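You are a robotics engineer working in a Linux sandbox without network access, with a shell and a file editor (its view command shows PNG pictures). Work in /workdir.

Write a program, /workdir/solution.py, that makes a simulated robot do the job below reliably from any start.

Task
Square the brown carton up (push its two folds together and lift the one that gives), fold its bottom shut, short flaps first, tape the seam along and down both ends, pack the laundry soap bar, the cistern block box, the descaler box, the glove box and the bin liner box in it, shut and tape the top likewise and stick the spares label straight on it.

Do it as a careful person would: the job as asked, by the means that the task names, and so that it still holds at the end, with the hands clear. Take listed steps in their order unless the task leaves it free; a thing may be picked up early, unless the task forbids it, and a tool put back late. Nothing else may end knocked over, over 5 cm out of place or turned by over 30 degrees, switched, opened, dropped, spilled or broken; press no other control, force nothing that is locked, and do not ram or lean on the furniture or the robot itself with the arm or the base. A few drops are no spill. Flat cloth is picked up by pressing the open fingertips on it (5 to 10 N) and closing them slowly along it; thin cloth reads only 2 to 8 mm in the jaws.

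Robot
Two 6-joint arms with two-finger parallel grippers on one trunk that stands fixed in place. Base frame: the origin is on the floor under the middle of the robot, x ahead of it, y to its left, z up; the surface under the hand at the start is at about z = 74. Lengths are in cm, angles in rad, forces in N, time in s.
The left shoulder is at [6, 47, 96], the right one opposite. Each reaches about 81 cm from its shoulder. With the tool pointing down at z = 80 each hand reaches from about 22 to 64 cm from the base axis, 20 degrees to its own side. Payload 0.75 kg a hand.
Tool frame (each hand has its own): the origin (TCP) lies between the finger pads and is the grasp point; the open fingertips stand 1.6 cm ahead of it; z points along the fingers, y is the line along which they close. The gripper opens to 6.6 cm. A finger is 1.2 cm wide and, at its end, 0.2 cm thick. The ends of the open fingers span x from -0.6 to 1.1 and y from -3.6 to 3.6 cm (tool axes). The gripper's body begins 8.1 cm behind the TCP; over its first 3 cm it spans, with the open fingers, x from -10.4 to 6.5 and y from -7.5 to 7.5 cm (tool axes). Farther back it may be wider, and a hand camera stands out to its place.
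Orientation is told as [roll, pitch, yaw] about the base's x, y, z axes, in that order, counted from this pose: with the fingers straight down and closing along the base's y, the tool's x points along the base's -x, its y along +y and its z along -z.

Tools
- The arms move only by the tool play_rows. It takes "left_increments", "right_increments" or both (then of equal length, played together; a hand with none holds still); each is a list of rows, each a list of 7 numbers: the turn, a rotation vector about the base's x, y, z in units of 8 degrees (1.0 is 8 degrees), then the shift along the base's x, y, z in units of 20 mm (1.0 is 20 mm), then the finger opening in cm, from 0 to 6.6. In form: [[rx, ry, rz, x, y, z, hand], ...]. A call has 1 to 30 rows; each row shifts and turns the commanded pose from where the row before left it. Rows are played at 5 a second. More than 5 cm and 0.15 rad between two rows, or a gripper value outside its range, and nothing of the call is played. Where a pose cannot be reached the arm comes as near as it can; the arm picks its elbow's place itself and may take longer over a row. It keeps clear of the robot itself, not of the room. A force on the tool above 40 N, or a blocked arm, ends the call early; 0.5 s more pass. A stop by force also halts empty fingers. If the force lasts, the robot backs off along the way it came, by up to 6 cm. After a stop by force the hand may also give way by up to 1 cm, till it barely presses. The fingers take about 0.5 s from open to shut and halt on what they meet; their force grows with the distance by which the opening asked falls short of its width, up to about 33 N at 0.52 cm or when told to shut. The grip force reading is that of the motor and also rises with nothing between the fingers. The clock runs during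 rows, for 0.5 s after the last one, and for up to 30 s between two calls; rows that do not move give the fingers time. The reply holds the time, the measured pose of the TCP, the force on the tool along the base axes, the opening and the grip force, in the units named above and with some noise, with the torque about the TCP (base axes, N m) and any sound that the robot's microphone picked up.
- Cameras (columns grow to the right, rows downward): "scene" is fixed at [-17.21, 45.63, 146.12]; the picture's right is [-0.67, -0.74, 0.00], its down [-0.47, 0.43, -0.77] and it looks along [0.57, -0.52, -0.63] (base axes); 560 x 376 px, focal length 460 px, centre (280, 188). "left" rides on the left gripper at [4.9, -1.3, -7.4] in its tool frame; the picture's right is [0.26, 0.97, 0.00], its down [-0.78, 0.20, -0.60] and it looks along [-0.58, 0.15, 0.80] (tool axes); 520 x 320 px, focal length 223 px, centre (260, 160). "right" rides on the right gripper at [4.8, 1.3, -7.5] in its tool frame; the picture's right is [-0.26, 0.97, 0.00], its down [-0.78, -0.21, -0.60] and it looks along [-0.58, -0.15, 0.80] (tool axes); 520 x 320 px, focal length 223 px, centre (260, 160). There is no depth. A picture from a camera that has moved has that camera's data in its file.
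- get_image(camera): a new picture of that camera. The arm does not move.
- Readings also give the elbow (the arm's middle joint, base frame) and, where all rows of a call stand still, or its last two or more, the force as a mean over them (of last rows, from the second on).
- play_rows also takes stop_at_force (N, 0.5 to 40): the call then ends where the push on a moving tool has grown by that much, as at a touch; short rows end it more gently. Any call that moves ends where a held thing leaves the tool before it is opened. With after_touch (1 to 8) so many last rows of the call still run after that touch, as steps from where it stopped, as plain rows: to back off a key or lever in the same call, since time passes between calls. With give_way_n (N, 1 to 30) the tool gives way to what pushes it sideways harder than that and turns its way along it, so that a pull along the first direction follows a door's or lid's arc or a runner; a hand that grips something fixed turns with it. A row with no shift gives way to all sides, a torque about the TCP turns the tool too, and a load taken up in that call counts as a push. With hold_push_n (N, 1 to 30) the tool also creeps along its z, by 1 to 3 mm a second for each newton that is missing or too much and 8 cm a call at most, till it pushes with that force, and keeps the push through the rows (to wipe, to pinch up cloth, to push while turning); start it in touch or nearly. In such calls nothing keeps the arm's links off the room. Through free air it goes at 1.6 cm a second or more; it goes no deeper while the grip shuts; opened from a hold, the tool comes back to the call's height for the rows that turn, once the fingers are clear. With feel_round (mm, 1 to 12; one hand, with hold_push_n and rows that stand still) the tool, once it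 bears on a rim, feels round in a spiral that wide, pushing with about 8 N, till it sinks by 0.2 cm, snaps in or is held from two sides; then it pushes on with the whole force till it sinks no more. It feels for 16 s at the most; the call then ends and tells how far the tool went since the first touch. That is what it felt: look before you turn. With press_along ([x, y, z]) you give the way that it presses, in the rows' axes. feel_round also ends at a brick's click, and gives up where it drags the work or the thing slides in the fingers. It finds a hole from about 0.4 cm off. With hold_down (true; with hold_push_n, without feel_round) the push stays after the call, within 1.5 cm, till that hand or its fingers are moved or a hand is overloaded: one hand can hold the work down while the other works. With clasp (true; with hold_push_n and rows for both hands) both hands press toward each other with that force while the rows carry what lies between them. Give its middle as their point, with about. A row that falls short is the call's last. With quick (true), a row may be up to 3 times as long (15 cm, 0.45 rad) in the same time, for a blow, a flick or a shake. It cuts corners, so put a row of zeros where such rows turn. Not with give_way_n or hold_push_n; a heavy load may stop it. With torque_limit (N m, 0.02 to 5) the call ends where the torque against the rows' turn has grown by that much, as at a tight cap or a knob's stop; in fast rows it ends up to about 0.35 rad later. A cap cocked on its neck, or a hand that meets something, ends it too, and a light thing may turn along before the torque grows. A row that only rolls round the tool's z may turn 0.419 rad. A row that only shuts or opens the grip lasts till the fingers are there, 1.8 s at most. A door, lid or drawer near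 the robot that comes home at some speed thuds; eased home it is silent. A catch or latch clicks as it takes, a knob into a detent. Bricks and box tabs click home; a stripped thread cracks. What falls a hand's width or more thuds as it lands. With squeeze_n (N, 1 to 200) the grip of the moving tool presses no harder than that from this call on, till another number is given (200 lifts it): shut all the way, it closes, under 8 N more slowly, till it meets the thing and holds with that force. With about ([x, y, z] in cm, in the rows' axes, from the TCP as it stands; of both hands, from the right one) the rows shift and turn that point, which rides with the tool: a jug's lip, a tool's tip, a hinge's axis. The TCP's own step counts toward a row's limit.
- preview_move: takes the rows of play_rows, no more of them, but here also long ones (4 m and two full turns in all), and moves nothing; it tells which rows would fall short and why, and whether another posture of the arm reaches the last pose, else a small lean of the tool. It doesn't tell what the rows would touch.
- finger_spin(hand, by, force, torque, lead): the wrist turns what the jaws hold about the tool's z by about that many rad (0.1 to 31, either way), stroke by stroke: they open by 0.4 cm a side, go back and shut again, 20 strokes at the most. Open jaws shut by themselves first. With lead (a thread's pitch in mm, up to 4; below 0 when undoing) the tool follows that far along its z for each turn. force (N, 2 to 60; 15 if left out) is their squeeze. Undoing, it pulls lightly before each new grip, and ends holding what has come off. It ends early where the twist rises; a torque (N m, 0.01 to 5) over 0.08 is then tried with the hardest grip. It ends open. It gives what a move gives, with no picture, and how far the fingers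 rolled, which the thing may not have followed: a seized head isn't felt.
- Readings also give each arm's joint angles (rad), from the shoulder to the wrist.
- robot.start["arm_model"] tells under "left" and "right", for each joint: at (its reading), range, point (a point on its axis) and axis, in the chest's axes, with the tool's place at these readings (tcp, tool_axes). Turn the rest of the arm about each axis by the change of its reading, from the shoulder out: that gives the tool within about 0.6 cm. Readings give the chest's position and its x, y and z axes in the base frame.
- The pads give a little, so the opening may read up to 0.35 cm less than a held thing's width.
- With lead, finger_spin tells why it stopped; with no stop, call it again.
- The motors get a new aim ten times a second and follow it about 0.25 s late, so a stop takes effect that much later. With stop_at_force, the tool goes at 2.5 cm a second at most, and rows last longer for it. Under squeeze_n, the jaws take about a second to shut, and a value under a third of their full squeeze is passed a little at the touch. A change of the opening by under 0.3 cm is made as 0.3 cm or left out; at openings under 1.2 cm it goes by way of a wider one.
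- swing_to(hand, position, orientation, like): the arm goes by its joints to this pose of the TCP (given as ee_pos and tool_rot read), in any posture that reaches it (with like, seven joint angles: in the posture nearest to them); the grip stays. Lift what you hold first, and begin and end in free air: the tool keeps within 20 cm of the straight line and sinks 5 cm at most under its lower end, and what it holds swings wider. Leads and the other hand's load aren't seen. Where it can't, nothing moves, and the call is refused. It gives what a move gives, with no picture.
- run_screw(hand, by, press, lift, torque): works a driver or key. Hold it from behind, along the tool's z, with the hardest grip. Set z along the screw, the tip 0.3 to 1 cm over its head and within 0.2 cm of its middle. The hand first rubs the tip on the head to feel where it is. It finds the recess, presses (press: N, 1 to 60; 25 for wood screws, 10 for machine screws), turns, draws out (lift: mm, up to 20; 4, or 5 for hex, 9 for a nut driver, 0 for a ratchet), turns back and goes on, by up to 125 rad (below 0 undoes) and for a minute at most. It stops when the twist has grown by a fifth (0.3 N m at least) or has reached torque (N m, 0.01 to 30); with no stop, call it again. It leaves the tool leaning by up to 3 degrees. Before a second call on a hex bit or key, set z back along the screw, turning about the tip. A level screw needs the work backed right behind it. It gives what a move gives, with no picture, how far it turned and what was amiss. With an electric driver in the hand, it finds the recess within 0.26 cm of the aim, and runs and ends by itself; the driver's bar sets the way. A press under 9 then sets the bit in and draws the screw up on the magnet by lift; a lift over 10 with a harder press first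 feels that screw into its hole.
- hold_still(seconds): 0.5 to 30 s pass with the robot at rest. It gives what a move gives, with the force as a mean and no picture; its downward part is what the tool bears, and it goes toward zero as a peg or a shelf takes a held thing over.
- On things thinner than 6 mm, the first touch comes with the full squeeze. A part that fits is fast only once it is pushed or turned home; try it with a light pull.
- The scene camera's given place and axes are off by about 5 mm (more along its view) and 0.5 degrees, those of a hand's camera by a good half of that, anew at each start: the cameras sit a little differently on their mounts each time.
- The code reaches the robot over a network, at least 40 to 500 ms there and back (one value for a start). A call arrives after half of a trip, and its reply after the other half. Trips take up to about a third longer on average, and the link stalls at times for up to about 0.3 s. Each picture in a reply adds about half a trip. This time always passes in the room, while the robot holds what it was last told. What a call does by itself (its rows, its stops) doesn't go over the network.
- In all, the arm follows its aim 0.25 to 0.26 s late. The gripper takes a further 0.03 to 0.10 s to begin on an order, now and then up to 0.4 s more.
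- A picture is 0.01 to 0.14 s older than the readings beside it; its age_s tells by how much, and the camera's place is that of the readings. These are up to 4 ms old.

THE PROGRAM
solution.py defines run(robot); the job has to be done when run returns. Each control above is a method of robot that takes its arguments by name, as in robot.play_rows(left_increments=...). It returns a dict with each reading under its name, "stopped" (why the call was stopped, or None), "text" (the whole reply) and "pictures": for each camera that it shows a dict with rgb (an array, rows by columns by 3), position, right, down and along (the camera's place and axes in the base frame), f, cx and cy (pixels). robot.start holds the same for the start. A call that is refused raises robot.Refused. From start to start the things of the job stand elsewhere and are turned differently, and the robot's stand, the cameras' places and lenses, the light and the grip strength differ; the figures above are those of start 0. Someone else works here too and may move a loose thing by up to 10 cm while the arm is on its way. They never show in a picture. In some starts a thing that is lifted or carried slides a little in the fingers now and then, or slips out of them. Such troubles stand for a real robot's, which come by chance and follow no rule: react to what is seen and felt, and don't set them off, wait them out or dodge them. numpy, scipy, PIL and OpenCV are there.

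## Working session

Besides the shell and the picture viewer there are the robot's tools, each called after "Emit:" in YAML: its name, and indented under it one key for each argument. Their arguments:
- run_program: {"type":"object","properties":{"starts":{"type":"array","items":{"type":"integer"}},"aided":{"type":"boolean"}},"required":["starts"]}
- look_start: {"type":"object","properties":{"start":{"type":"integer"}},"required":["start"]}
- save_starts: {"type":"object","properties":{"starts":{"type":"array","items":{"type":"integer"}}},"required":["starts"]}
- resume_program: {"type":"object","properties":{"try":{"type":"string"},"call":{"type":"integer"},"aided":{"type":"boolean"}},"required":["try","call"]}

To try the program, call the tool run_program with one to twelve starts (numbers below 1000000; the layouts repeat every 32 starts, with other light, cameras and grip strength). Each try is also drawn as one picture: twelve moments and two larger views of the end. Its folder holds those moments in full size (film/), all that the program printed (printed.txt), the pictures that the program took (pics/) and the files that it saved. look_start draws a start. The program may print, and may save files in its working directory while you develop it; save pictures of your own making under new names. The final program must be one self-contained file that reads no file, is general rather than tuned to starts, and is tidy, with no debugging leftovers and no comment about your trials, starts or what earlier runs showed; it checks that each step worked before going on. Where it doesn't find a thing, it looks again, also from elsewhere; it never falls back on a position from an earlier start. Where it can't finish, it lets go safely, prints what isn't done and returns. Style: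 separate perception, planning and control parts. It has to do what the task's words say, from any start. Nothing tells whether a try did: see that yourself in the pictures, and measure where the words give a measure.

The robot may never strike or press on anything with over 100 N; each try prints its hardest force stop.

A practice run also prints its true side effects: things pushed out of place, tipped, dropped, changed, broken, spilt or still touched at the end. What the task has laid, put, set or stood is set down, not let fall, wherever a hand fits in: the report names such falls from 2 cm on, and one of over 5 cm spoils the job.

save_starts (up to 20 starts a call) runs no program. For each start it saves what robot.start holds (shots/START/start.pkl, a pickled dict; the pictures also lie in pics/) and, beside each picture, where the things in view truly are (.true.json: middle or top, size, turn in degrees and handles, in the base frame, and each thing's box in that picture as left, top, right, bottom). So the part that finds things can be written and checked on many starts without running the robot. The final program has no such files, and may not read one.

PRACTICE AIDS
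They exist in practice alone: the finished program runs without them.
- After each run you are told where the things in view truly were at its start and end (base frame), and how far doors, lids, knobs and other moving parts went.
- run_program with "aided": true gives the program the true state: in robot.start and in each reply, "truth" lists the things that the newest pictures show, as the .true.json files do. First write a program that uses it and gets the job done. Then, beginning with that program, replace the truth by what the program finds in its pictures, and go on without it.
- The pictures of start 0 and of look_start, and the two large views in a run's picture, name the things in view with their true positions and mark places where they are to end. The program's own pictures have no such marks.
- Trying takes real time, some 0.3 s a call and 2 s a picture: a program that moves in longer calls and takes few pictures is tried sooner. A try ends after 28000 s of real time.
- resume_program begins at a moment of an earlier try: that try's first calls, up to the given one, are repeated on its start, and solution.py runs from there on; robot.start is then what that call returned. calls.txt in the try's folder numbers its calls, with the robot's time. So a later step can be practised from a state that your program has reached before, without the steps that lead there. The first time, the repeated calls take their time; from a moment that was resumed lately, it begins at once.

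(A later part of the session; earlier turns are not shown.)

```bash
cd /workdir; cat src/d_plan.py src/d_site.py
```

```text
# ======================================================================
# Planning: the hands' paths at the carton
# ======================================================================

def chained(stages):
    """Stages of keys, each beginning with the last key of the one before."""
    before = [[]] + [keys[-1:] for keys in stages.values()]
    return {stage: last + keys for last, (stage, keys) in zip(before, stages.items())}


def sliding_paths(flat, goal):
    """By hand: fingertips that press on the flat carton take it to the goal; one hand shifts it, two turn it."""
    turn = wrap(goal.yaw - flat.yaw)
    hands, apart = (HANDS, 11.5) if abs(turn) > 1 else (("right",), 0)

    def pose_at(hand, part, height, down):
        tips = upright(*flat.p + part * (goal.p - flat.p), (part - 0.5) * turn).out(apart * SIDE[hand] + height * Z)
        outward = unit((tips - shoulder(hand)) * (1, 1, 0))
        R = tool_axes(0.15 * outward - Z, -outward)
        return Pose(tips - TIP * R[:, 2], R, OPEN, -down * Z)
    paths = sweep_both(pose_at, [(0, 8, 0), (0, 1, 0), (0, 0.8, 8), (1, 0.8, 8), (1, 1, 0), (1, 8, 0)], 0.8, 0.05)
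    return {hand: paths[hand] for hand in hands}


Folds = namedtuple("Folds", "x y z yaw opening slant left right skew grip left_depth right_depth squeeze gap",
                   defaults=(0, -70, -70, 0, OPEN, 0.7, 0, 0, 0))


def fold_pose(hand, *key):
    """A hand with its lower fingertip at one of the two folds of the carton, seen as a four-sided tube.

    x, y is the tube's middle, z the height of its lowest edge and yaw the way from the left
    fold to the right one. Its walls stand at `opening` to each other, the lower long one at
    `slant`. `left` and `right` tell how steeply the hands point, the depths how far past the
    folds their fingertips reach.
    """
    k, inward = Folds(*key), SIDE[hand][1]

    def way(angle, sign=1):
        return vec(sign * cosd(angle), 0, sind(angle))
    long, short = 12.1 * way(k.slant), 8.6 * way(k.slant + k.opening)
    slope, depth, skew = (k.left, k.left_depth, k.skew) if hand == "left" else (k.right, k.right_depth, 0)
    z, across = way(slope, inward), inward * unit(long + short)
    tips = -inward * (long + short) - k.gap * across + depth * z + k.grip / 2 * way(slope + 90, inward)
    R = tool_axes(z, -Y) @ rot(Y, -skew)
    tube = upright(k.x, k.y, k.z + 0.4 + short[2] - long[2], k.yaw)
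    return tube.pose(Pose(tips - TIP * R[:, 2], R, k.grip, k.squeeze * across))


def squaring_keys(flat, bed, skew, rise=0.0):
    """By stages, from above the flat carton to the squared tube, lying on a long wall at `bed`.

    The right fold gives only if it is pushed at the height of its crease; `rise` trims that height.
    """
    def lying(opening, shift=0.0, **more):
        middle = flat.out((8.6 * (cosd(opening) - 1) + shift) * X)
        return Folds(*middle, flat.yaw, opening, skew=skew, right_depth=-rise)._replace(**more)
    apart, pressed = lying(2, gap=1.2), lying(2, squeeze=11)
    ajar = lying(40, 2, left=-48, right=-72, squeeze=4, left_depth=0.5)
    caught = lying(52, 6, slant=-8, left=-36, right=-55, grip=3, squeeze=3.5, left_depth=0.1)
    raised = caught._replace(z=caught.z + 1, opening=58, slant=-14, left=-33, right=-48, grip=2)
    lifted = Folds(*bed.p + Z, bed.yaw, 70, -25, -15, -35, grip=2, left_depth=0.1, squeeze=3.5)
    square = lifted._replace(opening=95, slant=-36, left=0, right=-30, grip=1.5, squeeze=3)
    bent = square._replace(opening=138, slant=-46, left=5, squeeze=2)
    tipped = square._replace(z=bed.p[2], opening=98, slant=-12, left=-30, right=-50, grip=0)
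    down = tipped._replace(opening=82, slant=0, left=-48, right=-60, squeeze=0)
    return {
        "reach": [apart._replace(z=apart.z + 9), apart._replace(z=apart.z + 1.5)],
        "touch": [apart._replace(z=apart.z + 1.5), apart._replace(right_depth=1.5)],
        "press": [apart, lying(2), pressed],
        "open": [pressed, lying(12, left=-67, right=-72, squeeze=11), lying(25, left=-57, right=-75, squeeze=7), ajar],
        "bend": [ajar, caught, raised, lifted, square, bent],
        "lay": [bent, square._replace(opening=108, z=bed.p[2], grip=0), tipped, down],
        "leave": [down, down._replace(gap=3, z=down.z + 2.5), down._replace(gap=5, z=down.z + 14)]}


def carry_pose(x, y, z, yaw, roll, pitch, lean, along):
    """The right hand pinching a long flap of the tube whose middle is at x, y, z; at roll 90 it lies, that flap on top."""
    R = rot(Y, -lean) @ DOWN
    tips = vec(along, -HALF_WIDTH, WALL / 2 + FLAP - 3.4)
    return Frame((x, y, z), rot(Z, yaw) @ rot(Y, pitch) @ rot(X, -roll)).pose(Pose(tips - TIP * R[:, 2], R, 0))


def lying_tube(bed):
    return Carton(bed.p + (HALF_WIDTH + 0.2) * Z, rot(Z, bed.yaw + 180) @ rot(X, -90), FLAP + 0.2)


def upturned(place):
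    return Carton(place.p + (WALL / 2 + FLAP + 0.1) * Z, place.R, FLAP + 0.1)


def on_end(place):
    return Carton(place.p + (HALF_LENGTH + 0.2) * Z, place.R @ rot(Y, -90), 0.3)


def on_bottom(place):
    return Carton(place.p + (WALL / 2 + 0.15) * Z, place.R, 0.15)


def footing(carton, point=(0, 0, 0)):
    """The place on the table under a point of the carton, turned as its long walls are."""
    along = carton.R[:, 0] - carton.R[2, 0] * carton.R[:, 2]
    return upright(*carton.out(point)[:2], TABLE, heading(along))


def standing_up(bed, goal, lean):
    """From the tube lying on its bed to the tube on end at the goal."""
    yaw, over = bed.yaw % 180, bed.p + 23 * Z
    keys = [(*bed.p + 9 * Z, yaw, 90), (*bed.p + 14 * Z, yaw, 85), (*over, yaw - 10, 45), (*over, yaw - 45, 5),
            (*goal.p + 23 * Z, goal.yaw, 0), (*goal.p + (WALL / 2 + FLAP + 0.2) * Z, goal.yaw, 0)]
    return sweep(carry_pose, [(*key, 0, lean, 0) for key in keys])


def short_flap_paths(carton, end, most):
    """By stages: pinch the near (-1) or far (1) flap, bend it in by `most`, and let it spring back.

    The fingers open only when the flap is nearly level: a flap that is merely pushed shoves the light carton along.
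    """
    outward, first = end * np.cross(carton.across, Z), 25 * (end > 0)

    def along(angle):
        return Z * cosd(angle) - outward * sind(angle)

    def pose_at(radius, angle, lean, grip):
        z = carton.across * sind(14) - along(lean) * cosd(14)
        outer_tip = end * HALF_LENGTH * X + radius * along(angle) + 2 * carton.across
        return carton.rim.pose(Pose(outer_tip - TIP * z - along(lean - 90) * grip / 2, tool_axes(z, -carton.across), grip))
    over = sweep(pose_at, [(6, 0, first, 0), (6, first, first, 0), (6, 58, 55, 0), (6, 74, 53, 0), (6, 94, 47, 1.3),
                           (5.8, 100, 28, 3), (5.5, 105, 5, OPEN), (5.5, most, 3, OPEN)], 0.6)
    back = sweep(pose_at, [(5.5, angle, 3, OPEN) for angle in (most, 90, 55)])
    return {"reach": descent(over[0]._replace(grip=4 + first / 10), 7), "over": over,
            "back": back + descent(back[-1], 7)[::-1]}


def wedge_pose(height, grip=OPEN, along=0.0, across=5.3, tilt=4):
    """Carton frame: the right hand's open fingers in the gap between the short flaps."""
    z = -Y * sind(tilt) - Z * cosd(tilt)
    return Pose(vec(along, -across, height) - TIP * z, tool_axes(z, Y), grip)


def long_flap_pose(hand, along, radius, angle, slope, sole, grip, down=0.0, push=0.0):
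    """Carton frame: a hand from its side, on that side's long flap by the point `sole` cm behind its lower fingertip."""
    side = SIDE[hand]
    z = -side * cosd(slope) - Z * sind(slope)
    up = Z * cosd(slope) - side * sind(slope)
    touch = X * along + side * (HALF_WIDTH - radius * sind(angle)) + Z * (0.2 + radius * cosd(angle) + 0.2 * sind(angle))
    return Pose(touch + (sole - TIP) * z + (grip / 2 + 0.2 + 0.47 * sole) * up, tool_axes(z, X), grip,
                -down * Z - push * side)


def long_flap_keys(hand):
    """By stages. The flap is drawn over by its edge under some pressure, which keeps the light carton from sliding.

    A finger that slid on the flap would drag the carton, so it changes its hold only above the sprung-back flap.
    """
    def by_edge(angle, down=0):
        return 8.3, angle, 26, 2.5, OPEN, down

    def by_tip(angle, down=0, radius=5.5):
        return radius, angle, 40, 0, OPEN, down
    clear = (9.5, 32, 40, 0, OPEN)
    stages = {
        "draw": [(12, 0, 10, 2.5, 2), (8.3, 0, 10, 2.5, 2), (8.3, 0, 10, 2.5, 2, 10), (8.3, 10, 10, 2.5, 2, 10, 2),
                 (8.3, 25, 12, 2.5, 2, 6, 1), (8.3, 42, 15, 2.5, 2, 4), (8.3, 58, 20, 2.5, 2, 3)],
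        "crease": [(8.3, 58, 20, 2.5, 2, 3), (8.3, 70, 26, 2.5, 2, 2), by_edge(82, 2), by_edge(90, 6)],
        "hold": [by_edge(90, 6), by_edge(38), clear, by_tip(35), by_tip(90), by_tip(90, 6)],
        "both": [by_tip(90, 6), by_tip(35), clear, by_edge(38), by_edge(90), by_edge(90, 7)],
        "aside": [by_edge(90, 7), by_edge(65), (4, 40, 30, 0, 0), (3.5, 90, 30, 0, 0), (3.5, 90, 30, 0, 0, 9)]}
    along = -7.5 if hand == "left" else 6.0
    return {stage: [(along, *key, 0, 0)[:8] for key in keys] for stage, keys in stages.items()}


def long_flap_path(tube, hand, *stages):
    keys = [key for stage in stages for key in long_flap_keys(hand)[stage]]
    return [tube.pose(pose) for pose in sweep(partial(long_flap_pose, hand), keys)]


def clasp_pose(hand, x, y, z, yaw, roll, gap, squeeze):
    """Both open fingertips on the long wall of the hand's side. Their pads grip it only end on."""
    side = SIDE[hand]
    R = tool_axes(-side, rot(Y, roll) @ -Z)
    return upright(x, y, z, yaw).pose(Pose(side * (HALF_WIDTH + 0.2 + gap + TIP), R, OPEN, -squeeze * side))


def tipping_keys(tube, rest):
    """By stages, from the carton on its top flaps to the carton on its far end wall at `rest`."""
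    start, end = tube.out((-4.5, 0, -3.5)), rest.out((WALL / 2 - 3.5, 0, HALF_LENGTH + 4.7))
    return chained({
        "reach": [(*start + 8 * Z, tube.yaw, 0, 2.5, 0), (*start, tube.yaw, 0, 1.2, 0)],
        "lift": [(*start, tube.yaw, 0, 0, 0), (*start, tube.yaw, 0, 0, 9), (*start + 9 * Z, tube.yaw, 0, 0, 9)],
        "turn": [(*end + 9 * Z, rest.yaw, 90, 0, 9)],
        "lower": [(*end, rest.yaw, 90, 0, 9), (*end, rest.yaw, 90, 0, 0), (*end, rest.yaw, 90, 4, 0)]})


def righting(rest, goal):
    """From the carton on its end wall to the carton on its bottom at the goal."""
    middle = on_end(rest).p
    keys = [(*middle, rest.yaw, -90), (*middle + 5 * Z, rest.yaw, -85), (*(middle + goal.p) / 2 + 11 * Z, rest.yaw, -45),
            (*goal.p + 13 * Z + 2 * X, goal.yaw, -10), (*goal.p + 10 * Z, goal.yaw, 0),
            (*goal.p + (WALL / 2 + 0.7) * Z, goal.yaw, 0)]
    return sweep(carry_pose, [(*key[:4], 0, key[4], -8, 3) for key in keys])


def dragging(carton, goal):
    """The standing carton slid along the table to the goal."""
    ends = [(*place.p[:2], carton.p[2] + rise, place.yaw) for place, rise in ((carton, 0.35), (goal, 0.45))]
    return sweep(carry_pose, [(*end, 0, 0, 0, 4) for end in ends], 0.5)


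# ======================================================================
# Planning: the things to be packed
# ======================================================================

# Each thing's place on the carton's floor, how far ahead of its middle it is gripped, and how the hand
# tilts toward the robot and leans to the left so that the gripper's body fits between the flaps.
Slot = namedtuple("Slot", "x y ahead tilt lean")
SLOTS = dict(zip(ITEMS, (Slot(6.0, -4.8, -1.0, 28, 25), Slot(-5.8, -5.5, 1.5, 0, 25), Slot(6.8, 0.5, -1.2, 33, 0),
                         Slot(-5.6, 5.3, 1.3, 0, -25), Slot(-4.6, 0.0, 0.6, 0, 0))))
BITE = 1.9


def item_reach(item, ahead, tilt, turn):
    """Down to where the fingers stand on either side of a thing that lies flat."""
    R = item.R @ rot(Z, turn)
    tool = R @ rot(Y, -tilt) @ DOWN
    return descent(Pose(item.p + R @ vec(ahead, 0, item.size[2] / 2 - BITE) - TIP * tool[:, 2], tool, OPEN), 7)


def packing_pose(x, tilt, y, height, lean, grip):
    """Carton frame, on the table: the fingertips at a place in the open carton."""
    R = rot(X, -lean) @ rot(Y, -tilt) @ DOWN
    return Pose(vec(x, y, height) - TIP * R[:, 2], R, grip)


def packing_paths(floor, name):
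    """By stages: in over the flap on the hand's side, down until the thing's lower edge is on the floor, and out."""
    slot, ((_, width, height), hand) = SLOTS[name], ITEMS[name]
    side, free = SIDE[hand][1], width + 0.9
    low = 0.8 + (height - BITE) * cosd(slot.lean) + width / 2 * abs(sind(slot.lean))
    way = [(side * y, z, side * 25) for y, z in ((-1, 25), (-2, 18.5), (-4.3, 15.5), (-4.3, 11))] + [(slot.y, 7.5, slot.lean)]
    stages = {"in": [(*key, 0) for key in way], "down": [(*way[-1], 0), (slot.y, low, slot.lean, 0)],
              "out": [(*key, free) for key in [(slot.y, low, slot.lean)] + way[::-1]]}
    return {stage: [floor.pose(pose) for pose in sweep(partial(packing_pose, slot.x + slot.ahead, slot.tilt), keys)]
            for stage, keys in stages.items()}


# ======================================================================
# Planning: the tape gun
# ======================================================================

ROLLER, NOSE = vec(16.2, -3.3, 0), vec(17.2, -3.3, -2.9)
GUN_BODY = np.vstack([block.surface() for block in World.BULK[GUN]])
GUN_GRASP = Pose(vec(-1.7, 0, -0.5), tool_axes(rot(Y, -15) @ -Z, X), 0.0)
GUN_IN_TOOL = Frame(-GUN_GRASP.p @ GUN_GRASP.R, GUN_GRASP.R.T)


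def holding(gun, held, push=np.zeros(3)):
    """The tool's pose that puts the gun, which lies at `held` in the tool's frame, at `gun`."""
    R = gun.R @ held.R.T
    return Pose(gun.p - R @ held.p, R, 0.0, push)


def gun_raising(gun, held):
    """From lying to steep, with the nose on the table: a level gun would swivel in the jaws."""
    def at(pitch, back):
        R = gun.R @ rot(Y, pitch)
        return holding(Frame(gun.out(NOSE - back * X) - R @ NOSE, R), held)
    return sweep(at, [(0, 0), (52, 9.5 + np.clip(gun.p[0] - 36, 0, 16))], 0.8, 0.05)


def gun_turned(gun, angle):
    R = rot(Z, angle) @ gun.R
    return Frame(gun.out(HUB) - R @ HUB, R)


def gun_turn(gun):
    """By how much the lying gun has to be turned about its roll for the wrist to take it in the right posture."""
    def fits(angle):
        path = gun_raising(gun_turned(gun, angle), GUN_IN_TOOL)[::3]
        return any(q[5] > 0 for q in entries("right", path)) and ease("right", path) > 0.04
    return next(filter(fits, sorted(range(-180, 180, 2), key=abs)), 0)


def gun_turning(gun, angle):
    grasp = Pose(vec(-3, 0, 0.5), DOWN, 0.0)
    return sweep(lambda a: gun_turned(gun, a).pose(grasp), [(0,), (angle,)], 0.5, 0.05)


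def gun_swing():
    """Joint angles by which the hanging gun goes round the outside to the taping posture."""
    poses = [tool_axes(rot(Z, a) @ X, -Z) for a in (-100, 60)]
    return [next(q for q in postures("right", Pose(vec(34, -42, 113) + HAND_LENGTH * R[:, 2], R, 0)) if q[3] < 0)
            for R in poses]


def roller_pose(held, along, height, lean, push_along=0.0, push_up=0.0):
    """Carton frame: the gun with its roller at a place on the seam's plane, its handle leaning toward the robot."""
    u, v = X * sind(lean) - Z * cosd(lean), X * cosd(lean) + Z * sind(lean)
    R = np.column_stack([u, v, np.cross(u, v)])
    return holding(Frame(vec(along, 0, height) - R @ ROLLER, R), held, vec(push_along, 0, push_up))


def taping_keys(lean):
    """By stages: up the far end wall, along the seam toward the robot, and down the near end wall at `lean`.

    The roller clears each corner unloaded, because it would climb back over the edge under the push.
    """
    stages = {
        "reach": [(17, 5, 10), (15.5, -3, 3), (14.8, -4.3, 3)],
        "far end": [(13.5, -4.3, 0), (13.5, -4.3, 0, -6, 0), (13.5, -2.5, 0, -6, 1), (13.5, -0.3, 0, -6, 1),
                    (13.5, 0, 0, 0, 1)],
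        "far half": [(13.5, 2, 0, 0, 3), (12, 2.6, 0, -1, 2), (11.5, 1.6, 0, 0, -6), (7, 1.6, -8, -1, -6),
                     (1, 1.6, -8, -1, -6)],
        "near half": [(-6, 1.6, -5, -1, -6), (-11.2, 1.6, 5, -1, -6), (-11.2, 1.6, 20, 0, -2), (-11.5, 1.6, lean, 0, -1),
                      (-14.3, 1.2, lean), (-14.3, -1.3, lean, 0, -1)],
        "near end": [(-13.5, -1.3, lean, 0, -1), (-13.5, -1.3, lean, 6, -1), (-13.5, -4.8, lean, 6, -1),
                     (-13.5, -4.8, lean)],
        "cut": [(-16.5, -3.5, lean), (-18, 9, lean)]}
    return chained({stage: [(*key, 0, 0)[:5] for key in keys] for stage, keys in stages.items()})


# ======================================================================
# Planning: the label
# ======================================================================

LABEL_BITE = 1.3


def label_pose(ahead, height, slope, grip):
    """Label frame, x away from the robot: the fingers over and under the label's near end."""
    z = X * cosd(slope) - Z * sind(slope)
    return Pose(vec(LABEL_BITE - LABEL_LENGTH / 2 + ahead, 0, height) - TIP * z, tool_axes(z, -Y), grip)


def label_paths(label):
    """By stages: take the label that lies at a frame, or lay it there."""
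    stages = {"reach": [(-4, 5, 18, 2.5), (-4, 1.5, 18, 2.5), (0, 0, 18, 2.5)],
              "peel": [(0, 0, 18, 0), (-1, 1, 18, 0), (-2, 3, 18, 0), (-3, 6, 18, 0), (-3, 12, 18, 0)],
              "lay": [(0, 9, 25, 0), (0, 0.7, 25, 0)],
              "leave": [(0, 1, 25, 1.5), (-4, 1.3, 25, 1.5), (-6, 5, 25, 1.5)]}
    return {stage: [label.pose(pose) for pose in sweep(label_pose, keys, 0.7)] for stage, keys in stages.items()}


def rubbing_pose(x, y, height, down):
    """Label frame: the right hand's shut fingertips on the label, leaning so that they glide on it."""
    R = rot(X, 28) @ rot(Z, -90) @ DOWN
    return Pose(vec(x, y, height + 0.3) - TIP * R[:, 2], R, 0, -down * Z)


# ======================================================================
# Planning: places to look from
# ======================================================================

def camera_mount(hand):
    """A hand camera's frame in its tool's frame."""
    s = SIDE[hand][1]
    return Frame((4.83, -1.33 * s, -7.45), tool_axes(vec(-0.58, 0.15 * s, 0.8), vec(0.26 * s, 0.97, 0)))


def gaze(hand, eye, target, spin=0.0):
    """The tool's pose from which its camera, at `eye`, has the target clear of the fingers."""
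    along, mount = unit(vec(*target) - eye), camera_mount(hand)
    ahead = unit((eye - shoulder(hand)) * (1, 1, 0)) + Z
    R = tool_axes(along, rot(along, spin) @ -ahead) @ tool_axes(mount.R @ vec(0, -0.3, 1), X).T
    return Pose(eye - R @ mount.p, R, OPEN)


def overhead_poses(hand, target):
    """Poses that look down on a place, the steepest first."""
    inward = unit((shoulder(hand) - target) * (1, 1, 0))
    return [gaze(hand, target + height * Z + back * inward, target) for back in (1, 7, 13, 20) for height in (22, 28)]


def watch_poses(hand, target):
    """Two poses that see the whole carton from the hand's side and are out of the other hand's way."""
    return [gaze(hand, vec(x, target[1], 110) + 32 * SIDE[hand], target) for x in (46, 26)]


def survey_poses(hand):
    """Looks over the hand's half of the table, in postures that differ in every joint."""
    mirror = vec(1, SIDE[hand][1], 1)
    return [gaze(hand, mirror * eye, mirror * target, mirror[1] * spin) for eye, target, spin in (
        ((42, 56, 108), (36, 52, 74), -20), ((34, 46, 106), (42, 38, 74), 0), ((48, 42, 104), (42, 30, 74), 70),
        ((32, 28, 108), (42, 28, 74), -60), ((43, 22, 104), (44, 24, 74), 0), ((38, 22, 104), (32, 18, 74), 30),
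        ((30, 12, 106), (42, 14, 74), 40), ((34, 20, 100), (60, -10 * mirror[1], 84), -40),
        ((42, 8, 100), (64, -15 * mirror[1], 84), 50), ((44, 32, 100), (42, -5, 78), 0),
        ((28, 36, 98), (55, 15, 78), 80))]


# ======================================================================
# Planning: what goes where on the table
# ======================================================================

FEASIBLE = 4.0


def prints(world, name, start, goal):
    """The points that a thing passes as it slides from one place to another."""
    ends = [(*start.p, start.yaw), (*goal.p, start.yaw + wrap(goal.yaw - start.yaw))]
    return [block.surface() for key in np.linspace(*ends, 12) for block in world.bulk(name, upright(*key))]


def squaring_paths(flat, bed, skew, *stages):
    keys = [key for stage in stages for key in squaring_keys(flat, bed, skew)[stage]]
    return [(hand, sweep(partial(fold_pose, hand), keys, 2, 0.15)) for hand in HANDS]


def standing_way(bed, goal):
    return max((standing_up(bed, goal, lean) for lean in (0, 15, 30)), key=lambda path: min(0.3, ease("right", path[::3])))


def plan_squaring(world, goal):
    """Where the opened carton is laid to be stood up from there, and how the left hand is skewed to open it."""
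    flat = world.things[FLAT]

    def way(option):
        up = standing_way(option[0], goal)[::2]
        return Way(squaring_paths(flat, *option, *squaring_keys(flat, *option)) + [("right", up)],
                   carried(lying_tube(option[0]).bulk, up), [FLAT])
    return easiest(world, [(upright(x, flat.p[1] + aside, TABLE, yaw), skew) for yaw, aside, x, skew
                           in product((-90, -80), (-2, -5, 1), (41, 38, 35), (0, 12, -12))], way)


def plan_sliding(world):
    """A place near the flat carton, square to the robot, where it can be opened."""
    flat = world.things[FLAT]

    def way(goal):
        shifted_only = Frame(goal.p, flat.R)
        return Way(squaring_paths(goal, goal, 0, "reach", "touch", "press", "open"),
                   prints(world, FLAT, flat, shifted_only) + prints(world, FLAT, shifted_only, goal), [FLAT])
    goals = [upright(x, y, TABLE, -90) for x in (35, 38, 41) for y in range(-22, -7, 2)]
    return easiest(world, sorted(goals, key=lambda goal: np.linalg.norm(goal.p - flat.p)), way)


def carton_place(world, x, yaw):
    """A place for the carton in the reach of both hands, to the right of the label feeder."""
    points = np.vstack([block.surface() for name in (FEEDER, LABEL) for block in world.bulk(name)])
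    return upright(x, points[points[:, 0] < x + 14, 1].min(initial=5.0) - 11.5, TABLE, yaw)


def work_way(*places):
    """The room that the carton takes at its places, and the hands when they tip it over."""
    first = places[0]
    keys = sum(tipping_keys(upturned(first).rim, upright(41, first.p[1], TABLE, first.yaw)).values(), [])
    return Way([(hand, sweep(partial(clasp_pose, hand), keys, 2, 0.15)) for hand in HANDS],
               [place.block(span((-14.5, -11, 0), (14.5, 11, 2))).surface(2) for place in places])


def gun_way(gun):
    turned = gun_turned(gun, gun_turn(gun))
    up = gun_raising(turned, GUN_IN_TOOL)[::3]
    return Way([("right", up)], [turned.out(GUN_BODY)] + [Frame(*pose[:2]).out(GUN_IN_TOOL.out(GUN_BODY)) for pose in up], [GUN])


def plan_grip(world, name, item, grips):
    return easiest(world, grips, lambda grip: Way([(ITEMS[name].hand, item_reach(item, *grip))], ignore=[name, FLAT]))


def packing_grips(name):
    return [(SLOTS[name].ahead, SLOTS[name].tilt, turn) for turn in (0, 180)]


ANY_GRIP = [(ahead, tilt, turn) for tilt in (0, 15, -15, 30) for ahead in (0, 2, -2) for turn in (0, 180)]


def plan_parking(world, name, grip, reserved):
    """The nearest free spot where a small box is off the reserved ways and can be gripped for packing."""
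    item, hand = world.things[name], ITEMS[name].hand
    taken = np.vstack([way.points for way in reserved] + [block.surface(1) for block in world.obstacles([name])])
    taken = KDTree(taken[taken[:, 2] < TABLE + 6, :2])
    places = grid(upright(0, 0, item.p[2], 0), np.arange(24, 62, 2), np.arange(4, 76, 2) * SIDE[hand][1]).reshape(-1, 3)
    places = places[np.argsort(np.linalg.norm(places - item.p, axis=1))]
    for room in (3.5, 1.5):
        for place, turn in product(places[taken.query(places[:, :2])[0] > room + 2], (0, 30, -30, 60, -60, 90)):
            spot = Block(place, rot(Z, heading(place - shoulder(hand)) + turn - grip[2]), item.size)
            if (taken.query(spot.surface()[:, :2])[0].min() > room and world.on_table(spot.surface(20), 0.5)
                    and plan_grip(world, name, spot, [grip])[2] < 0.05
                    and plan_grip(world, name, spot, packing_grips(name))[2] < 0.05):
                return spot
    raise Failure(f"there is no room for the {name}")
```

```bash
cd /workdir; cat src/b_perception.py src/b_things.py
```

```text
# ======================================================================
# Perception: cameras
# ======================================================================

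Colour = namedtuple("Colour", "hue spread saturation")
AGAINST = 0.8


class View(Frame):
    """A picture, with its camera's place and axes (right, down, along)."""

    def __init__(self, name, picture, q):
        axes = np.column_stack([picture["right"], picture["down"], picture["along"]])
        super().__init__(picture["position"], Rotation.from_matrix(axes).as_matrix())
        self.name, self.q, self.given = name, q, Frame(self.p, self.R)
        self.rgb, self.f = np.asarray(picture["rgb"], np.uint8), picture["f"]
        self.centre = vec(picture["cx"], picture["cy"]) - 0.5
        self.hsv, self.known = None, {}

    def project(self, points):
        local = self.into(points)
        return local[..., :2] / np.maximum(local[..., 2:], 0.1) * self.f + self.centre

    def rays(self, pixels):
        flat = (np.asarray(pixels, float) - self.centre) / self.f
        return np.concatenate([flat, np.ones_like(flat[..., :1])], -1) @ self.R.T

    def sample(self, image, points):
        """An image's values at a grid of points; zero outside the picture."""
        pixels = np.where(self.into(points)[..., 2:] > 2, self.project(points), -9).astype(np.float32)
        return cv2.remap(image, pixels, None, cv2.INTER_LINEAR)

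    def balance(self, white):
        self.hsv = cv2.cvtColor((cv2.GaussianBlur(self.rgb, (0, 0), 0.8) / white).astype(np.float32), cv2.COLOR_RGB2HSV)
        return self

    def evidence(self, colour):
        """For each pixel: 1 if it has the colour, 0 if the black robot may hide it, else below 0."""
        if colour not in self.known:
            hue, saturation, light = cv2.split(self.hsv)
            has = (np.abs(wrap(hue - colour.hue)) <= colour.spread) & (saturation >= colour.saturation)
            dark = (light < 0.55) & (saturation * light < 0.12)
            has = cv2.morphologyEx(np.uint8(has & ~dark), cv2.MORPH_CLOSE, np.ones((7, 7)))
            self.known[colour] = cv2.GaussianBlur(np.float32(np.where(has, 1, -AGAINST * ~dark)), (0, 0), 1.5)
        return self.known[colour]

    def ahead(self, points):
        """The corners of that part of a convex solid which is ahead of the camera."""
        depth = self.into(points)[:, 2:] - 1.5
        front = depth[:, 0] > 0
        cuts = [points[front] + (p - points[front]) * depth[front] / (depth[front] - d)
                for p, d in zip(points[~front], depth[~front])]
        return np.vstack([points[front], *cuts])

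    def covered(self, colour, outlines):
        """The evidence in the pixels that convex outlines cover."""
        hulls = [self.project(points) for points in map(self.ahead, outlines) if len(points)]
        if not hulls:
            return np.zeros(0)
        corners = np.vstack(hulls)
        low, high = (np.clip(ends, 0, self.rgb.shape[1::-1]).astype(int) for ends in (corners.min(0), corners.max(0) + 2))
        if (low >= high).any():
            return np.zeros(0)
        canvas = np.zeros((high - low)[::-1], np.uint8)
        for hull in hulls:
            cv2.fillConvexPoly(canvas, cv2.convexHull(np.int32(16 * (hull - low))), 1, shift=4)
        return self.evidence(colour)[low[1]:high[1], low[0]:high[0]][canvas.view(bool)]


class Calibration:
    """How the arms and cameras differ from their readings.

    For each camera: the shift and turn of its mount; for those on an arm also the
    shift of the arm's foot and the offsets of its joints.
    """

    SPREAD = np.array([
        *[[0.2, 0.2, 0.4] + [0.004] * 3 + [0.4, 0.4, 0.08] + [0.015, 0.005, 0.008, 0.05, 0.025, 0.045]] * 2,
        [0.4, 0.4, 0.7] + [0.007] * 3 + [0.0] * 9])

    def __init__(self, values=None):
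        table = np.zeros(self.SPREAD.shape)
        if values is not None:
            table[self.SPREAD > 0] = values * self.SPREAD[self.SPREAD > 0]
        rows = dict(zip((*HANDS, "scene"), table))
        self.mount = {name: Frame(row[:3], from_rotvec(row[3:6])) for name, row in rows.items()}
        self.foot = {hand: rows[hand][6:9] for hand in HANDS}
        self.offset = {hand: rows[hand][9:] for hand in HANDS}

    def on_arm(self, hand, q, frame):
        """Where a frame that rides on the tool truly is, at these joint readings."""
        read, true = Frame(*forward(hand, q)[:2]), Frame(*forward(hand, q + self.offset[hand])[:2])
        return Frame(true.out(read.into(frame.p)) + self.foot[hand], true.R @ read.R.T @ frame.R)

    def camera(self, view):
        frame = self.on_arm(view.name, view.q, view.given) if view.name in HANDS else view.given
        return Frame(frame.out(self.mount[view.name].p), frame.R @ self.mount[view.name].R)

    def correct(self, view):
        frame = self.camera(view)
        view.p, view.R = frame.p, frame.R
        return view


def finger_mask(views):
    """The part of a hand camera's pictures that stays dark whatever it looks at."""
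    brightest = np.percentile([cv2.blur(view.rgb.max(2), (3, 3)) for view in views], 90, axis=0)
    return ndimage.binary_dilation(brightest < 0.5 * np.percentile(brightest, 75), iterations=4)


def features(view, hidden):
    gray = cv2.resize(cv2.cvtColor(view.rgb, cv2.COLOR_RGB2GRAY), None, fx=2, fy=2, interpolation=cv2.INTER_CUBIC)
    free = None if hidden is None else np.kron(~hidden, np.ones((2, 2))).astype(np.uint8)
    keys, words = cv2.SIFT_create(1500, contrastThreshold=0.025, enable_precise_upscale=True).detectAndCompute(gray, free)
    if not keys:
        return np.zeros((0, 2)), np.zeros((0, 128))
    return (np.array([k.pt for k in keys]) - 0.5) / 2, np.sqrt(words / words.sum(1, keepdims=True))


def match(a, b, found_a, found_b, slack):
    """Pairs of features that look alike and whose rays nearly meet ahead of both cameras."""
    ra, rb = (r / np.linalg.norm(r, axis=1, keepdims=True) for r in (a.rays(found_a[0]), b.rays(found_b[0])))
    if min(len(ra), len(rb)) < 2:
        return []
    base = unit(b.p - a.p)
    na, nb = np.cross(base, ra), np.cross(base, rb)
    scale = np.hypot(np.linalg.norm(na, axis=1)[:, None], np.linalg.norm(nb, axis=1))
    meets = (np.abs(na @ rb.T) < slack * scale) & (na @ nb.T > 0) & ((ra @ base)[:, None] - rb @ base > -slack)
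    unlike = np.sqrt(np.maximum(2 - 2 * found_a[1] @ found_b[1].T, 0))
    unlike[~meets] = 0.62
    best, second = unlike.argmin(1), np.partition(unlike, 1, axis=1)[:, 1]
    return [(i, j) for i, j in enumerate(best)
            if unlike[i, j] < min(0.45, 0.8 * second[i]) and unlike[:, j].argmin() == i]


class Tracks:
    """Spots that are seen in several views."""

    def __init__(self, views, found, slack, chained):
        self.views = views
        pixels = np.vstack([f[0] for f in found])
        owner = np.concatenate([np.full(len(f[0]), k) for k, f in enumerate(found)])
        first = np.searchsorted(owner, range(len(views)))
        pairs = np.array([(first[a] + i, first[b] + j) for a in range(len(views)) for b in range(a)
                          if np.linalg.norm(views[a].p - views[b].p) > 2
                          for i, j in match(views[a], views[b], found[a], found[b], slack)], int).reshape(-1, 2)
        members, self.track = pairs.ravel(), np.arange(pairs.size) // 2
        if chained:
            links = sparse.coo_matrix((np.ones(len(pairs)), pairs.T), shape=(len(owner),) * 2)
            members = np.unique(pairs)
            self.track = np.unique(csgraph.connected_components(links)[1][members], return_inverse=True)[1]
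        self.owner, self.pixels = owner[members], pixels[members]
        self.focal = np.array([view.f for view in views])[self.owner]
        self.flat = (self.pixels - np.array([view.centre for view in views])[self.owner]) / self.focal[:, None]
        self.range = np.full(len(members), 40.0)
        self.sum = sparse.csr_matrix((np.ones(len(members)), (self.track, np.arange(len(members)))))

    def errors(self, cameras):
        """By how many pixels each sighting misses the place where its track's rays meet."""
        p, R = np.array([c.p for c in cameras])[self.owner], np.array([c.R for c in cameras])[self.owner]
        normals = R[:, :, :2] - R[:, :, 2:] * self.flat[:, None, :]
        weighted = normals @ normals.transpose(0, 2, 1) / self.range[:, None, None] ** 2
        left = (self.sum @ weighted.reshape(-1, 9)).reshape(-1, 3, 3) + 1e-12 * np.eye(3)
        self.points = np.linalg.solve(left, (self.sum @ np.einsum("nij,nj->ni", weighted, p))[..., None])[..., 0]
        local = np.einsum("ni,nij->nj", self.points[self.track] - p, R)
        self.depth = np.maximum(local[:, 2], 5.0)
        return (local[:, :2] / self.depth[:, None] - self.flat) * self.focal[:, None]

    def misses(self, cameras):
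        """For each sighting, the error of its whole track; endless for spots too near or too far."""
        self.errors(cameras)
        self.range = self.depth
        squares = (self.errors(cameras) ** 2).sum(1) + 1e9 * ((self.depth < 12) | (self.depth > 400))
        return np.sqrt(self.sum @ squares / (np.bincount(self.track) - 1))[self.track]


def calibrate(views):
    """The calibration under which the views agree best, and the spots that they agree on."""
    hidden = {hand: finger_mask([view for view in views if view.name == hand]) for hand in HANDS}
    found = [features(view, hidden.get(view.name)) for view in views]
    values = np.zeros(np.count_nonzero(Calibration.SPREAD))

    def cameras(v):
        calibration = Calibration(v)
        return [calibration.camera(view) for view in views]

    for slack, chained, tolerances in ((0.11, False, (16, 10, 6, 4, 2.5, 1.5)), (0.012, False, (1.5, 1)),
                                       (0.005, True, (1.5, 1, 1, 0.8, 0.8))):
        tracks = Tracks([Calibration(values).correct(view) for view in views], found, slack, chained)
        for tolerance in tolerances:
            miss = tracks.misses(cameras(values))
            scale = (1 / (1 + (miss / tolerance) ** 2) / tolerance)[:, None]
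            values = gauss_newton(lambda v: np.r_[(tracks.errors(cameras(v)) * scale).ravel(), v], values)
    agreeing = [views[k].name for k in tracks.owner[miss < 1]]
    if min(agreeing.count(hand) for hand in HANDS) < 150:
        raise Setback("the cameras' pictures do not agree")
    return Calibration(values), tracks.points[np.unique(tracks.track[miss < 1])]


# ======================================================================
# Perception: things, found by laying their coloured shapes over the pictures
# ======================================================================

TABLE = 74.0
PLATFORM = span((-30, -65, 76.8), (17.7, 65, 83))
CARD, TAPE, RED = Colour(34, 11, 0.2), Colour(32, 14, 0.5), Colour(2, 12, 0.25)
TEAL, COLOURED, LIT, BLACK = Colour(190, 16, 0.15), Colour(0, 180, 0.13), Colour(0, 180, 0), Colour(0, -1, 0)

Item = namedtuple("Item", "size hand colour")
ITEMS = {"laundry soap bar": Item((9.5, 5.2, 3.4), "left", Colour(54, 11, 0.25)),
         "cistern block box": Item((9.8, 5.0, 3.0), "left", Colour(220, 16, 0.22)),
         "descaler box": Item((8.2, 4.4, 3.6), "left", Colour(145, 25, 0.17)),
         "glove box": Item((10.5, 5.0, 3.8), "right", Colour(332, 18, 0.15)),
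         "bin liner box": Item((11.0, 4.4, 4.0), "right", Colour(268, 22, 0.15))}
FLAT, CARTON, GUN, LABEL, FEEDER, LEAFLET = "flat carton", "carton", "tape gun", "label", "label feeder", "leaflet"
HALF_LENGTH, HALF_WIDTH, WALL, FLAP = 12.2, 8.7, 10.6, 8.3
FLAT_SIZE = vec(40.7, 27.7, 1.0)
LABEL_LENGTH, LABEL_WIDTH, FEEDER_HEIGHT = 11.4, 7.6, 7.5


def corners(low, high):
    return np.array(list(product(*zip(low, high))), float)


def grid(frame, xs, ys):
    return frame.out(np.stack(np.meshgrid(xs, ys, [0.0], indexing="ij"), -1)[:, :, 0])


def table_colour(views):
    """What the grey table looks like to one camera."""
    points = grid(upright(0, 0, TABLE, 0), np.arange(24, 56), np.arange(-64, 56))
    seen = np.vstack([view.sample(view.rgb, points).reshape(-1, 3) for view in views])
    seen = seen[seen.min(1) > 0]
    return np.median(seen[seen[:, 2] >= 0.8 * np.percentile(seen[:, 2], 92)], axis=0)


class Fit:
    """A shape laid over some views. shape(eye, *values) gives, by colour, the convex outlines seen from the eye."""

    def __init__(self, shape, views, values):
        self.shape, self.views, self.values = shape, views, vec(*values)
        self.pixels = np.concatenate([view.covered(*part) for view in views for part in shape(view.p, *values).items()])
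        self.score = self.pixels.sum()

    @property
    def support(self):
        """The share of the shape's visible pixels that have its colour; low if hardly any are visible."""
        return np.count_nonzero(self.pixels > 0.2) / (np.count_nonzero(np.abs(self.pixels) > 0.2) + 60)

    def refined(self, steps, fineness=0.05):
        steps = vec(*steps)
        found = optimize.minimize(lambda u: -Fit(self.shape, self.views, self.values + u * steps).score, 0 * steps,
                                  method="Nelder-Mead", options={"initial_simplex": np.eye(len(steps) + 1, len(steps)),
                                                                 "xatol": fineness, "fatol": np.inf})
        return Fit(self.shape, self.views, self.values + found.x * steps)


def best_fit(shape, views, guesses, steps, keep=4):
    def score(fit):
        return fit.score
    rough = sorted((Fit(shape, views, guess) for guess in guesses), key=score)[-keep:]
    return max((fit.refined(steps, 0.15) for fit in rough), key=score).refined(-0.5 * vec(*steps))


def steepness(view, points):
    return (view.p - points)[..., 2] / np.linalg.norm(view.p - points, axis=-1)


def survey_map(views, colour, height):
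    """A grid at some height over the table, and each view's vote for a colour at its points."""
    points = grid(upright(0, 0, TABLE + height, 0), np.arange(12, 84, 0.5), np.arange(-84, 72, 0.5))
    return points, np.array([view.sample(view.evidence(colour), points) * steepness(view, points) ** 3 for view in views])


def patch(views, colour, height, width):
    """Where the views agree on a patch of some colour and width at some height over the table."""
    points, votes = survey_map(views, colour, height)
    share = np.maximum(votes, 0).sum(0) / (np.abs(votes).sum(0) + 0.5)
    middle, around = (ndimage.gaussian_filter(share, size * width, mode="constant") for size in (0.6, 2.4))
    return points.reshape(-1, 3)[np.argmax(middle - 2 * around)]


def from_above(views, place):
    """The views that look down on a place most steeply."""
    least = 0.7 * max(steepness(view, place) for view in views)
    return [view for view in views if steepness(view, place) > least]


def item_shape(item, eye, frame):
    """A small box is coloured but for a band along its top and one of its ends."""
    half = vec(*item.size) / 2
    faces = [(Z, (-1, -0.45, 1), (1, 1, 1)), (X, (1, -1, -1), (1, 1, 1)),
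             (Y, (-1, 1, -1), (1, 1, 1)), (-Y, (-1, -1, -1), (1, -1, 1))]
    return {item.colour: [frame.out(half * corners(low, high)) for normal, low, high in faces
                          if frame.into(eye) / half @ normal > 1]}


def find_item(name, views):
    def lying(x, y, yaw):
        return Block((x, y, TABLE + item.size[2] / 2), rot(Z, yaw), item.size)
    item = ITEMS[name]
    place = patch(views, item.colour, item.size[2], 5)
    guesses = [(*upright(*place, yaw).out(-0.5 * Y)[:2], yaw) for yaw in range(0, 360, 30)]
    fit = best_fit(lambda eye, *values: item_shape(item, eye, lying(*values)), from_above(views, place), guesses, (1, 1, 8), 8)
    return lying(*fit.values) if fit.support > 0.5 else None


def find_flat(views):
    """The flat carton's frame on the table. Its x points from the fold with the short wall on top to the other one."""
    outline = corners(FLAT_SIZE * (-0.5, -0.5, 0), FLAT_SIZE * (0.5, 0.5, 0.9))
    place = patch(views, CARD, 1, 25)
    views, guesses = from_above(views, place), [(*place[:2], yaw) for yaw in range(0, 180, 15)]
    fit = best_fit(lambda eye, x, y, yaw: {CARD: [upright(x, y, TABLE, yaw).out(outline)]}, views, guesses, (1, 1, 3), 2)
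    x, y, yaw = fit.values

    def slits(frame):
        """How much darker than its surroundings the card is where the slits between the flaps would be."""
        points = grid(frame, np.arange(-6.5, -0.4, 0.1), np.r_[-12:-6, 7:13]) + 1.3 * Z
        lines = np.hstack([view.sample(view.hsv[..., 2], points)[:, view.sample(view.evidence(CARD), points[::60]).min(0) > 0]
                           for view in views])
        return np.sum(1 - lines.min(0) / np.median(lines, axis=0)) / (lines.shape[1] + 1)
    return max((upright(x, y, TABLE, yaw + turn) for turn in (0, 180)), key=slits) if fit.support > 0.85 else None


# The gun's frame: origin where the handle begins, x toward the roller, y toward the roll, z up as it lies.
GUN_HEIGHT, HUB = 2.9, vec(5.7, 2.7, 2.5)
CIRCLE = np.array([(cosd(a), sind(a), 0) for a in range(0, 360, 20)])
HANDLE = corners((-13.1, -1.05, -1.2), (-0.1, 1.05, 1.2))


def gun_shape(eye, gun):
    return {RED: [gun.out(HANDLE), gun.out(HUB + 3.6 * CIRCLE)]}


def find_gun(views):
    def lying(x, y, yaw):
        return upright(x, y, TABLE + GUN_HEIGHT, yaw)
    place = patch(views, RED, GUN_HEIGHT + HUB[2], 7)
    fit = best_fit(lambda eye, *values: gun_shape(eye, lying(*values)), from_above(views, place),
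                   [(*upright(*place, yaw).out(-HUB)[:2], yaw) for yaw in range(0, 360, 8)], (0.8, 0.8, 4))
    return lying(*fit.values) if fit.support > 0.75 else None


def label_shape(label, ground):
    """The label, whose x points to its teal end, and a margin of what it lies on."""
    end, side = LABEL_LENGTH / 2, LABEL_WIDTH / 2
    parts = {TEAL: [((end - 2.3, -side, 0), (end, side, 0))], LIT: [((-2, -side, 0), (end, side, 0))],
             ground: [((-2, way * side, 0), (end, way * (side + 1.6), 0)) for way in (1, -1)]
             + [((end, -side, 0), (end + 2, side, 0))]}
    return {colour: [label.out(corners(*ends)) for ends in outlines] for colour, outlines in parts.items()}


def find_label(views, height=FEEDER_HEIGHT, ground=BLACK):
    def lying(x, y, yaw):
        return upright(*vec(x, y, TABLE + height) - rot(Z, yaw) @ X * (LABEL_LENGTH / 2 - 1.15), yaw)
    place = patch(views, TEAL, height, 3)
    views, guesses = from_above(views, place), [(*place[:2], yaw) for yaw in range(-72, 73, 12)]
    label = lying(*best_fit(lambda eye, *values: label_shape(lying(*values), ground), views, guesses, (0.8, 0.8, 4)).values)
    band = Fit(lambda eye: {TEAL: label_shape(label, ground)[TEAL]}, views, ())
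    return label if band.support > 0.3 else None


def find_held(shape, tool, held, views):
    """Where a thing lies in the tool's frame, if it has slid or swivelled between the pads since it lay at `held`."""
    def at(x, z, angle):
        R = rot(Y, angle)
        return Frame(vec(x, 0, z) + Z - R @ Z, R).frame(held)
    guesses = [(0, 0, angle) for angle in (-30, -15, 0, 15, 30)]
    fit = best_fit(lambda eye, *values: shape(eye, tool.frame(at(*values))), views, guesses, (0.5, 0.5, 4), 2)
    return at(*fit.values) if fit.support > 0.5 else None


def find_leaflet(spots):
    """The leaning sheet on which most of the spots beyond the things lie, as a thick block."""
    spots = spots[span((50, -70, TABLE + 3), (98, 40, TABLE + 30)).distance(spots) < 0]

    def on_sheet(R):
        depths = spots @ R[:, 0]
        counts, edges = np.histogram(depths, np.arange(-60, 120, 0.5))
        return spots[np.abs(depths - edges[np.convolve(counts, (1, 1)).argmax()]) < 0.5] @ R
    R = max((rot(Z, yaw) @ rot(Y, lean) for yaw in range(-40, 41) for lean in range(20, 41, 2)), key=lambda R: len(on_sheet(R)))
    if len(on_sheet(R)) < 40:
        return None
    low, high = np.percentile(on_sheet(R), (1.5, 98.5), axis=0) + ((0, -7, -6), (10, 3, 1))
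    return Block(R @ (low + high) / 2, R, high - low)


def find_table(views):
    """The outline of the grey table top."""
    points, votes = survey_map(views, COLOURED, 0)
    parts = ndimage.label(ndimage.binary_opening(votes.sum(0) < -0.4 * np.abs(votes).sum(0) - 0.05, iterations=3))[0]
    top = (parts == np.bincount(parts[parts > 0]).argmax()) | (np.abs(points[..., :2] - (40, 0)) < (19, 40)).all(-1)
    return cv2.convexHull(np.float32(points[top][:, :2]))


class Carton(Frame):
    """The erected carton: the middle of its walls, with x along the long ones and z toward the flaps to be worked on.

    `flaps` are the angles by which the near, far, right and left one are folded in;
    `skirt` is how far open flaps stand out at the other end.
    """

    def __init__(self, p, R, skirt, flaps=(0, 0, 0, 0), shear=0.0):
        super().__init__(p, R)
        self.skirt, self.flaps, self.shear = skirt, vec(*flaps), shear
        self.rim, self.across = Frame(self.out(WALL / 2 * Z), R), rot(Z, shear) @ Y

    def outlines(self):
        along, across = (HALF_LENGTH + 0.15) * X, (HALF_WIDTH + 0.15) * self.across
        parts = [corners((-1, -1, -WALL - self.skirt), (1, 1, 0.2)) @ (along, across, Z)]
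        for middle, half, angle in zip((-along, along, -across, across), (across, across, along, along), self.flaps):
            flap = (FLAP + 0.2) * (Z * cosd(angle) - unit(middle) * sind(angle))
            parts.append(corners((1, -0.97, 0), (1, 0.97, 1)) @ (middle, half, flap))
        return [self.rim.out(part) for part in parts]

    @property
    def bulk(self):
        points = self.into(np.vstack(self.outlines()))
        return self.block(span(points.min(0), points.max(0)))


def find_carton(guess, views):
    def at(x, y, yaw, shear, *flaps):
        return Carton(guess.p + (x, y, 0), rot(Z, yaw) @ guess.R, guess.skirt, (*guess.flaps[:2], *flaps), shear)

    def shape(eye, *values):
        return {CARD: at(*values).outlines()}
    guesses = [(x, y, 0, guess.shear, *guess.flaps[2:]) for x, y in product((-8, 0, 8), repeat=2)]
    fit = best_fit(shape, views, guesses, (2, 2, 5, 5, 3, 3), 2).refined((0.5, 0.5, 2, 3, 6, 6))
    return at(*fit.values) if fit.support > 0.8 else None


class World:
    """What is known of the table: its outline, and a frame for each thing that stands on it."""

    BULK = {GUN: [span((-13.3, -1.1, -1.2), (0, 1.1, 1.2)), span((0, -2.7, -2.9), (11.1, 8.1, 2.9)),
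                  span((11, -4.5, -2.9), (17.4, 0, 2.9))],
            FEEDER: [span((-3.4, -6, -FEEDER_HEIGHT), (8.4, 6, 0))],
            LABEL: [span((-LABEL_LENGTH / 2, -LABEL_WIDTH / 2, -0.3), (0, LABEL_WIDTH / 2, 0.1))],
            FLAT: [span(FLAT_SIZE * (-0.5, -0.5, 0), FLAT_SIZE * (0.5, 0.5, 1.3))]}

    def __init__(self):
        self.outline = None
        self.things = {"unseen things": span((15, -80, 60), (90, 80, 84)), "unseen leaflet": span((60, -55, 60), (90, 12, 102))}

    def bulk(self, name, frame=None):
        frame = frame or self.things[name]
        if name in self.BULK:
            return [frame.block(part) for part in self.BULK[name]]
        return [frame.bulk if name == CARTON else frame]

    def obstacles(self, ignore=()):
        return [PLATFORM] + [block for name in self.things if name not in ignore for block in self.bulk(name)]

    def on_table(self, points, margin):
        return all(cv2.pointPolygonTest(self.outline, (x, y), True) > margin for x, y, _ in points)
```

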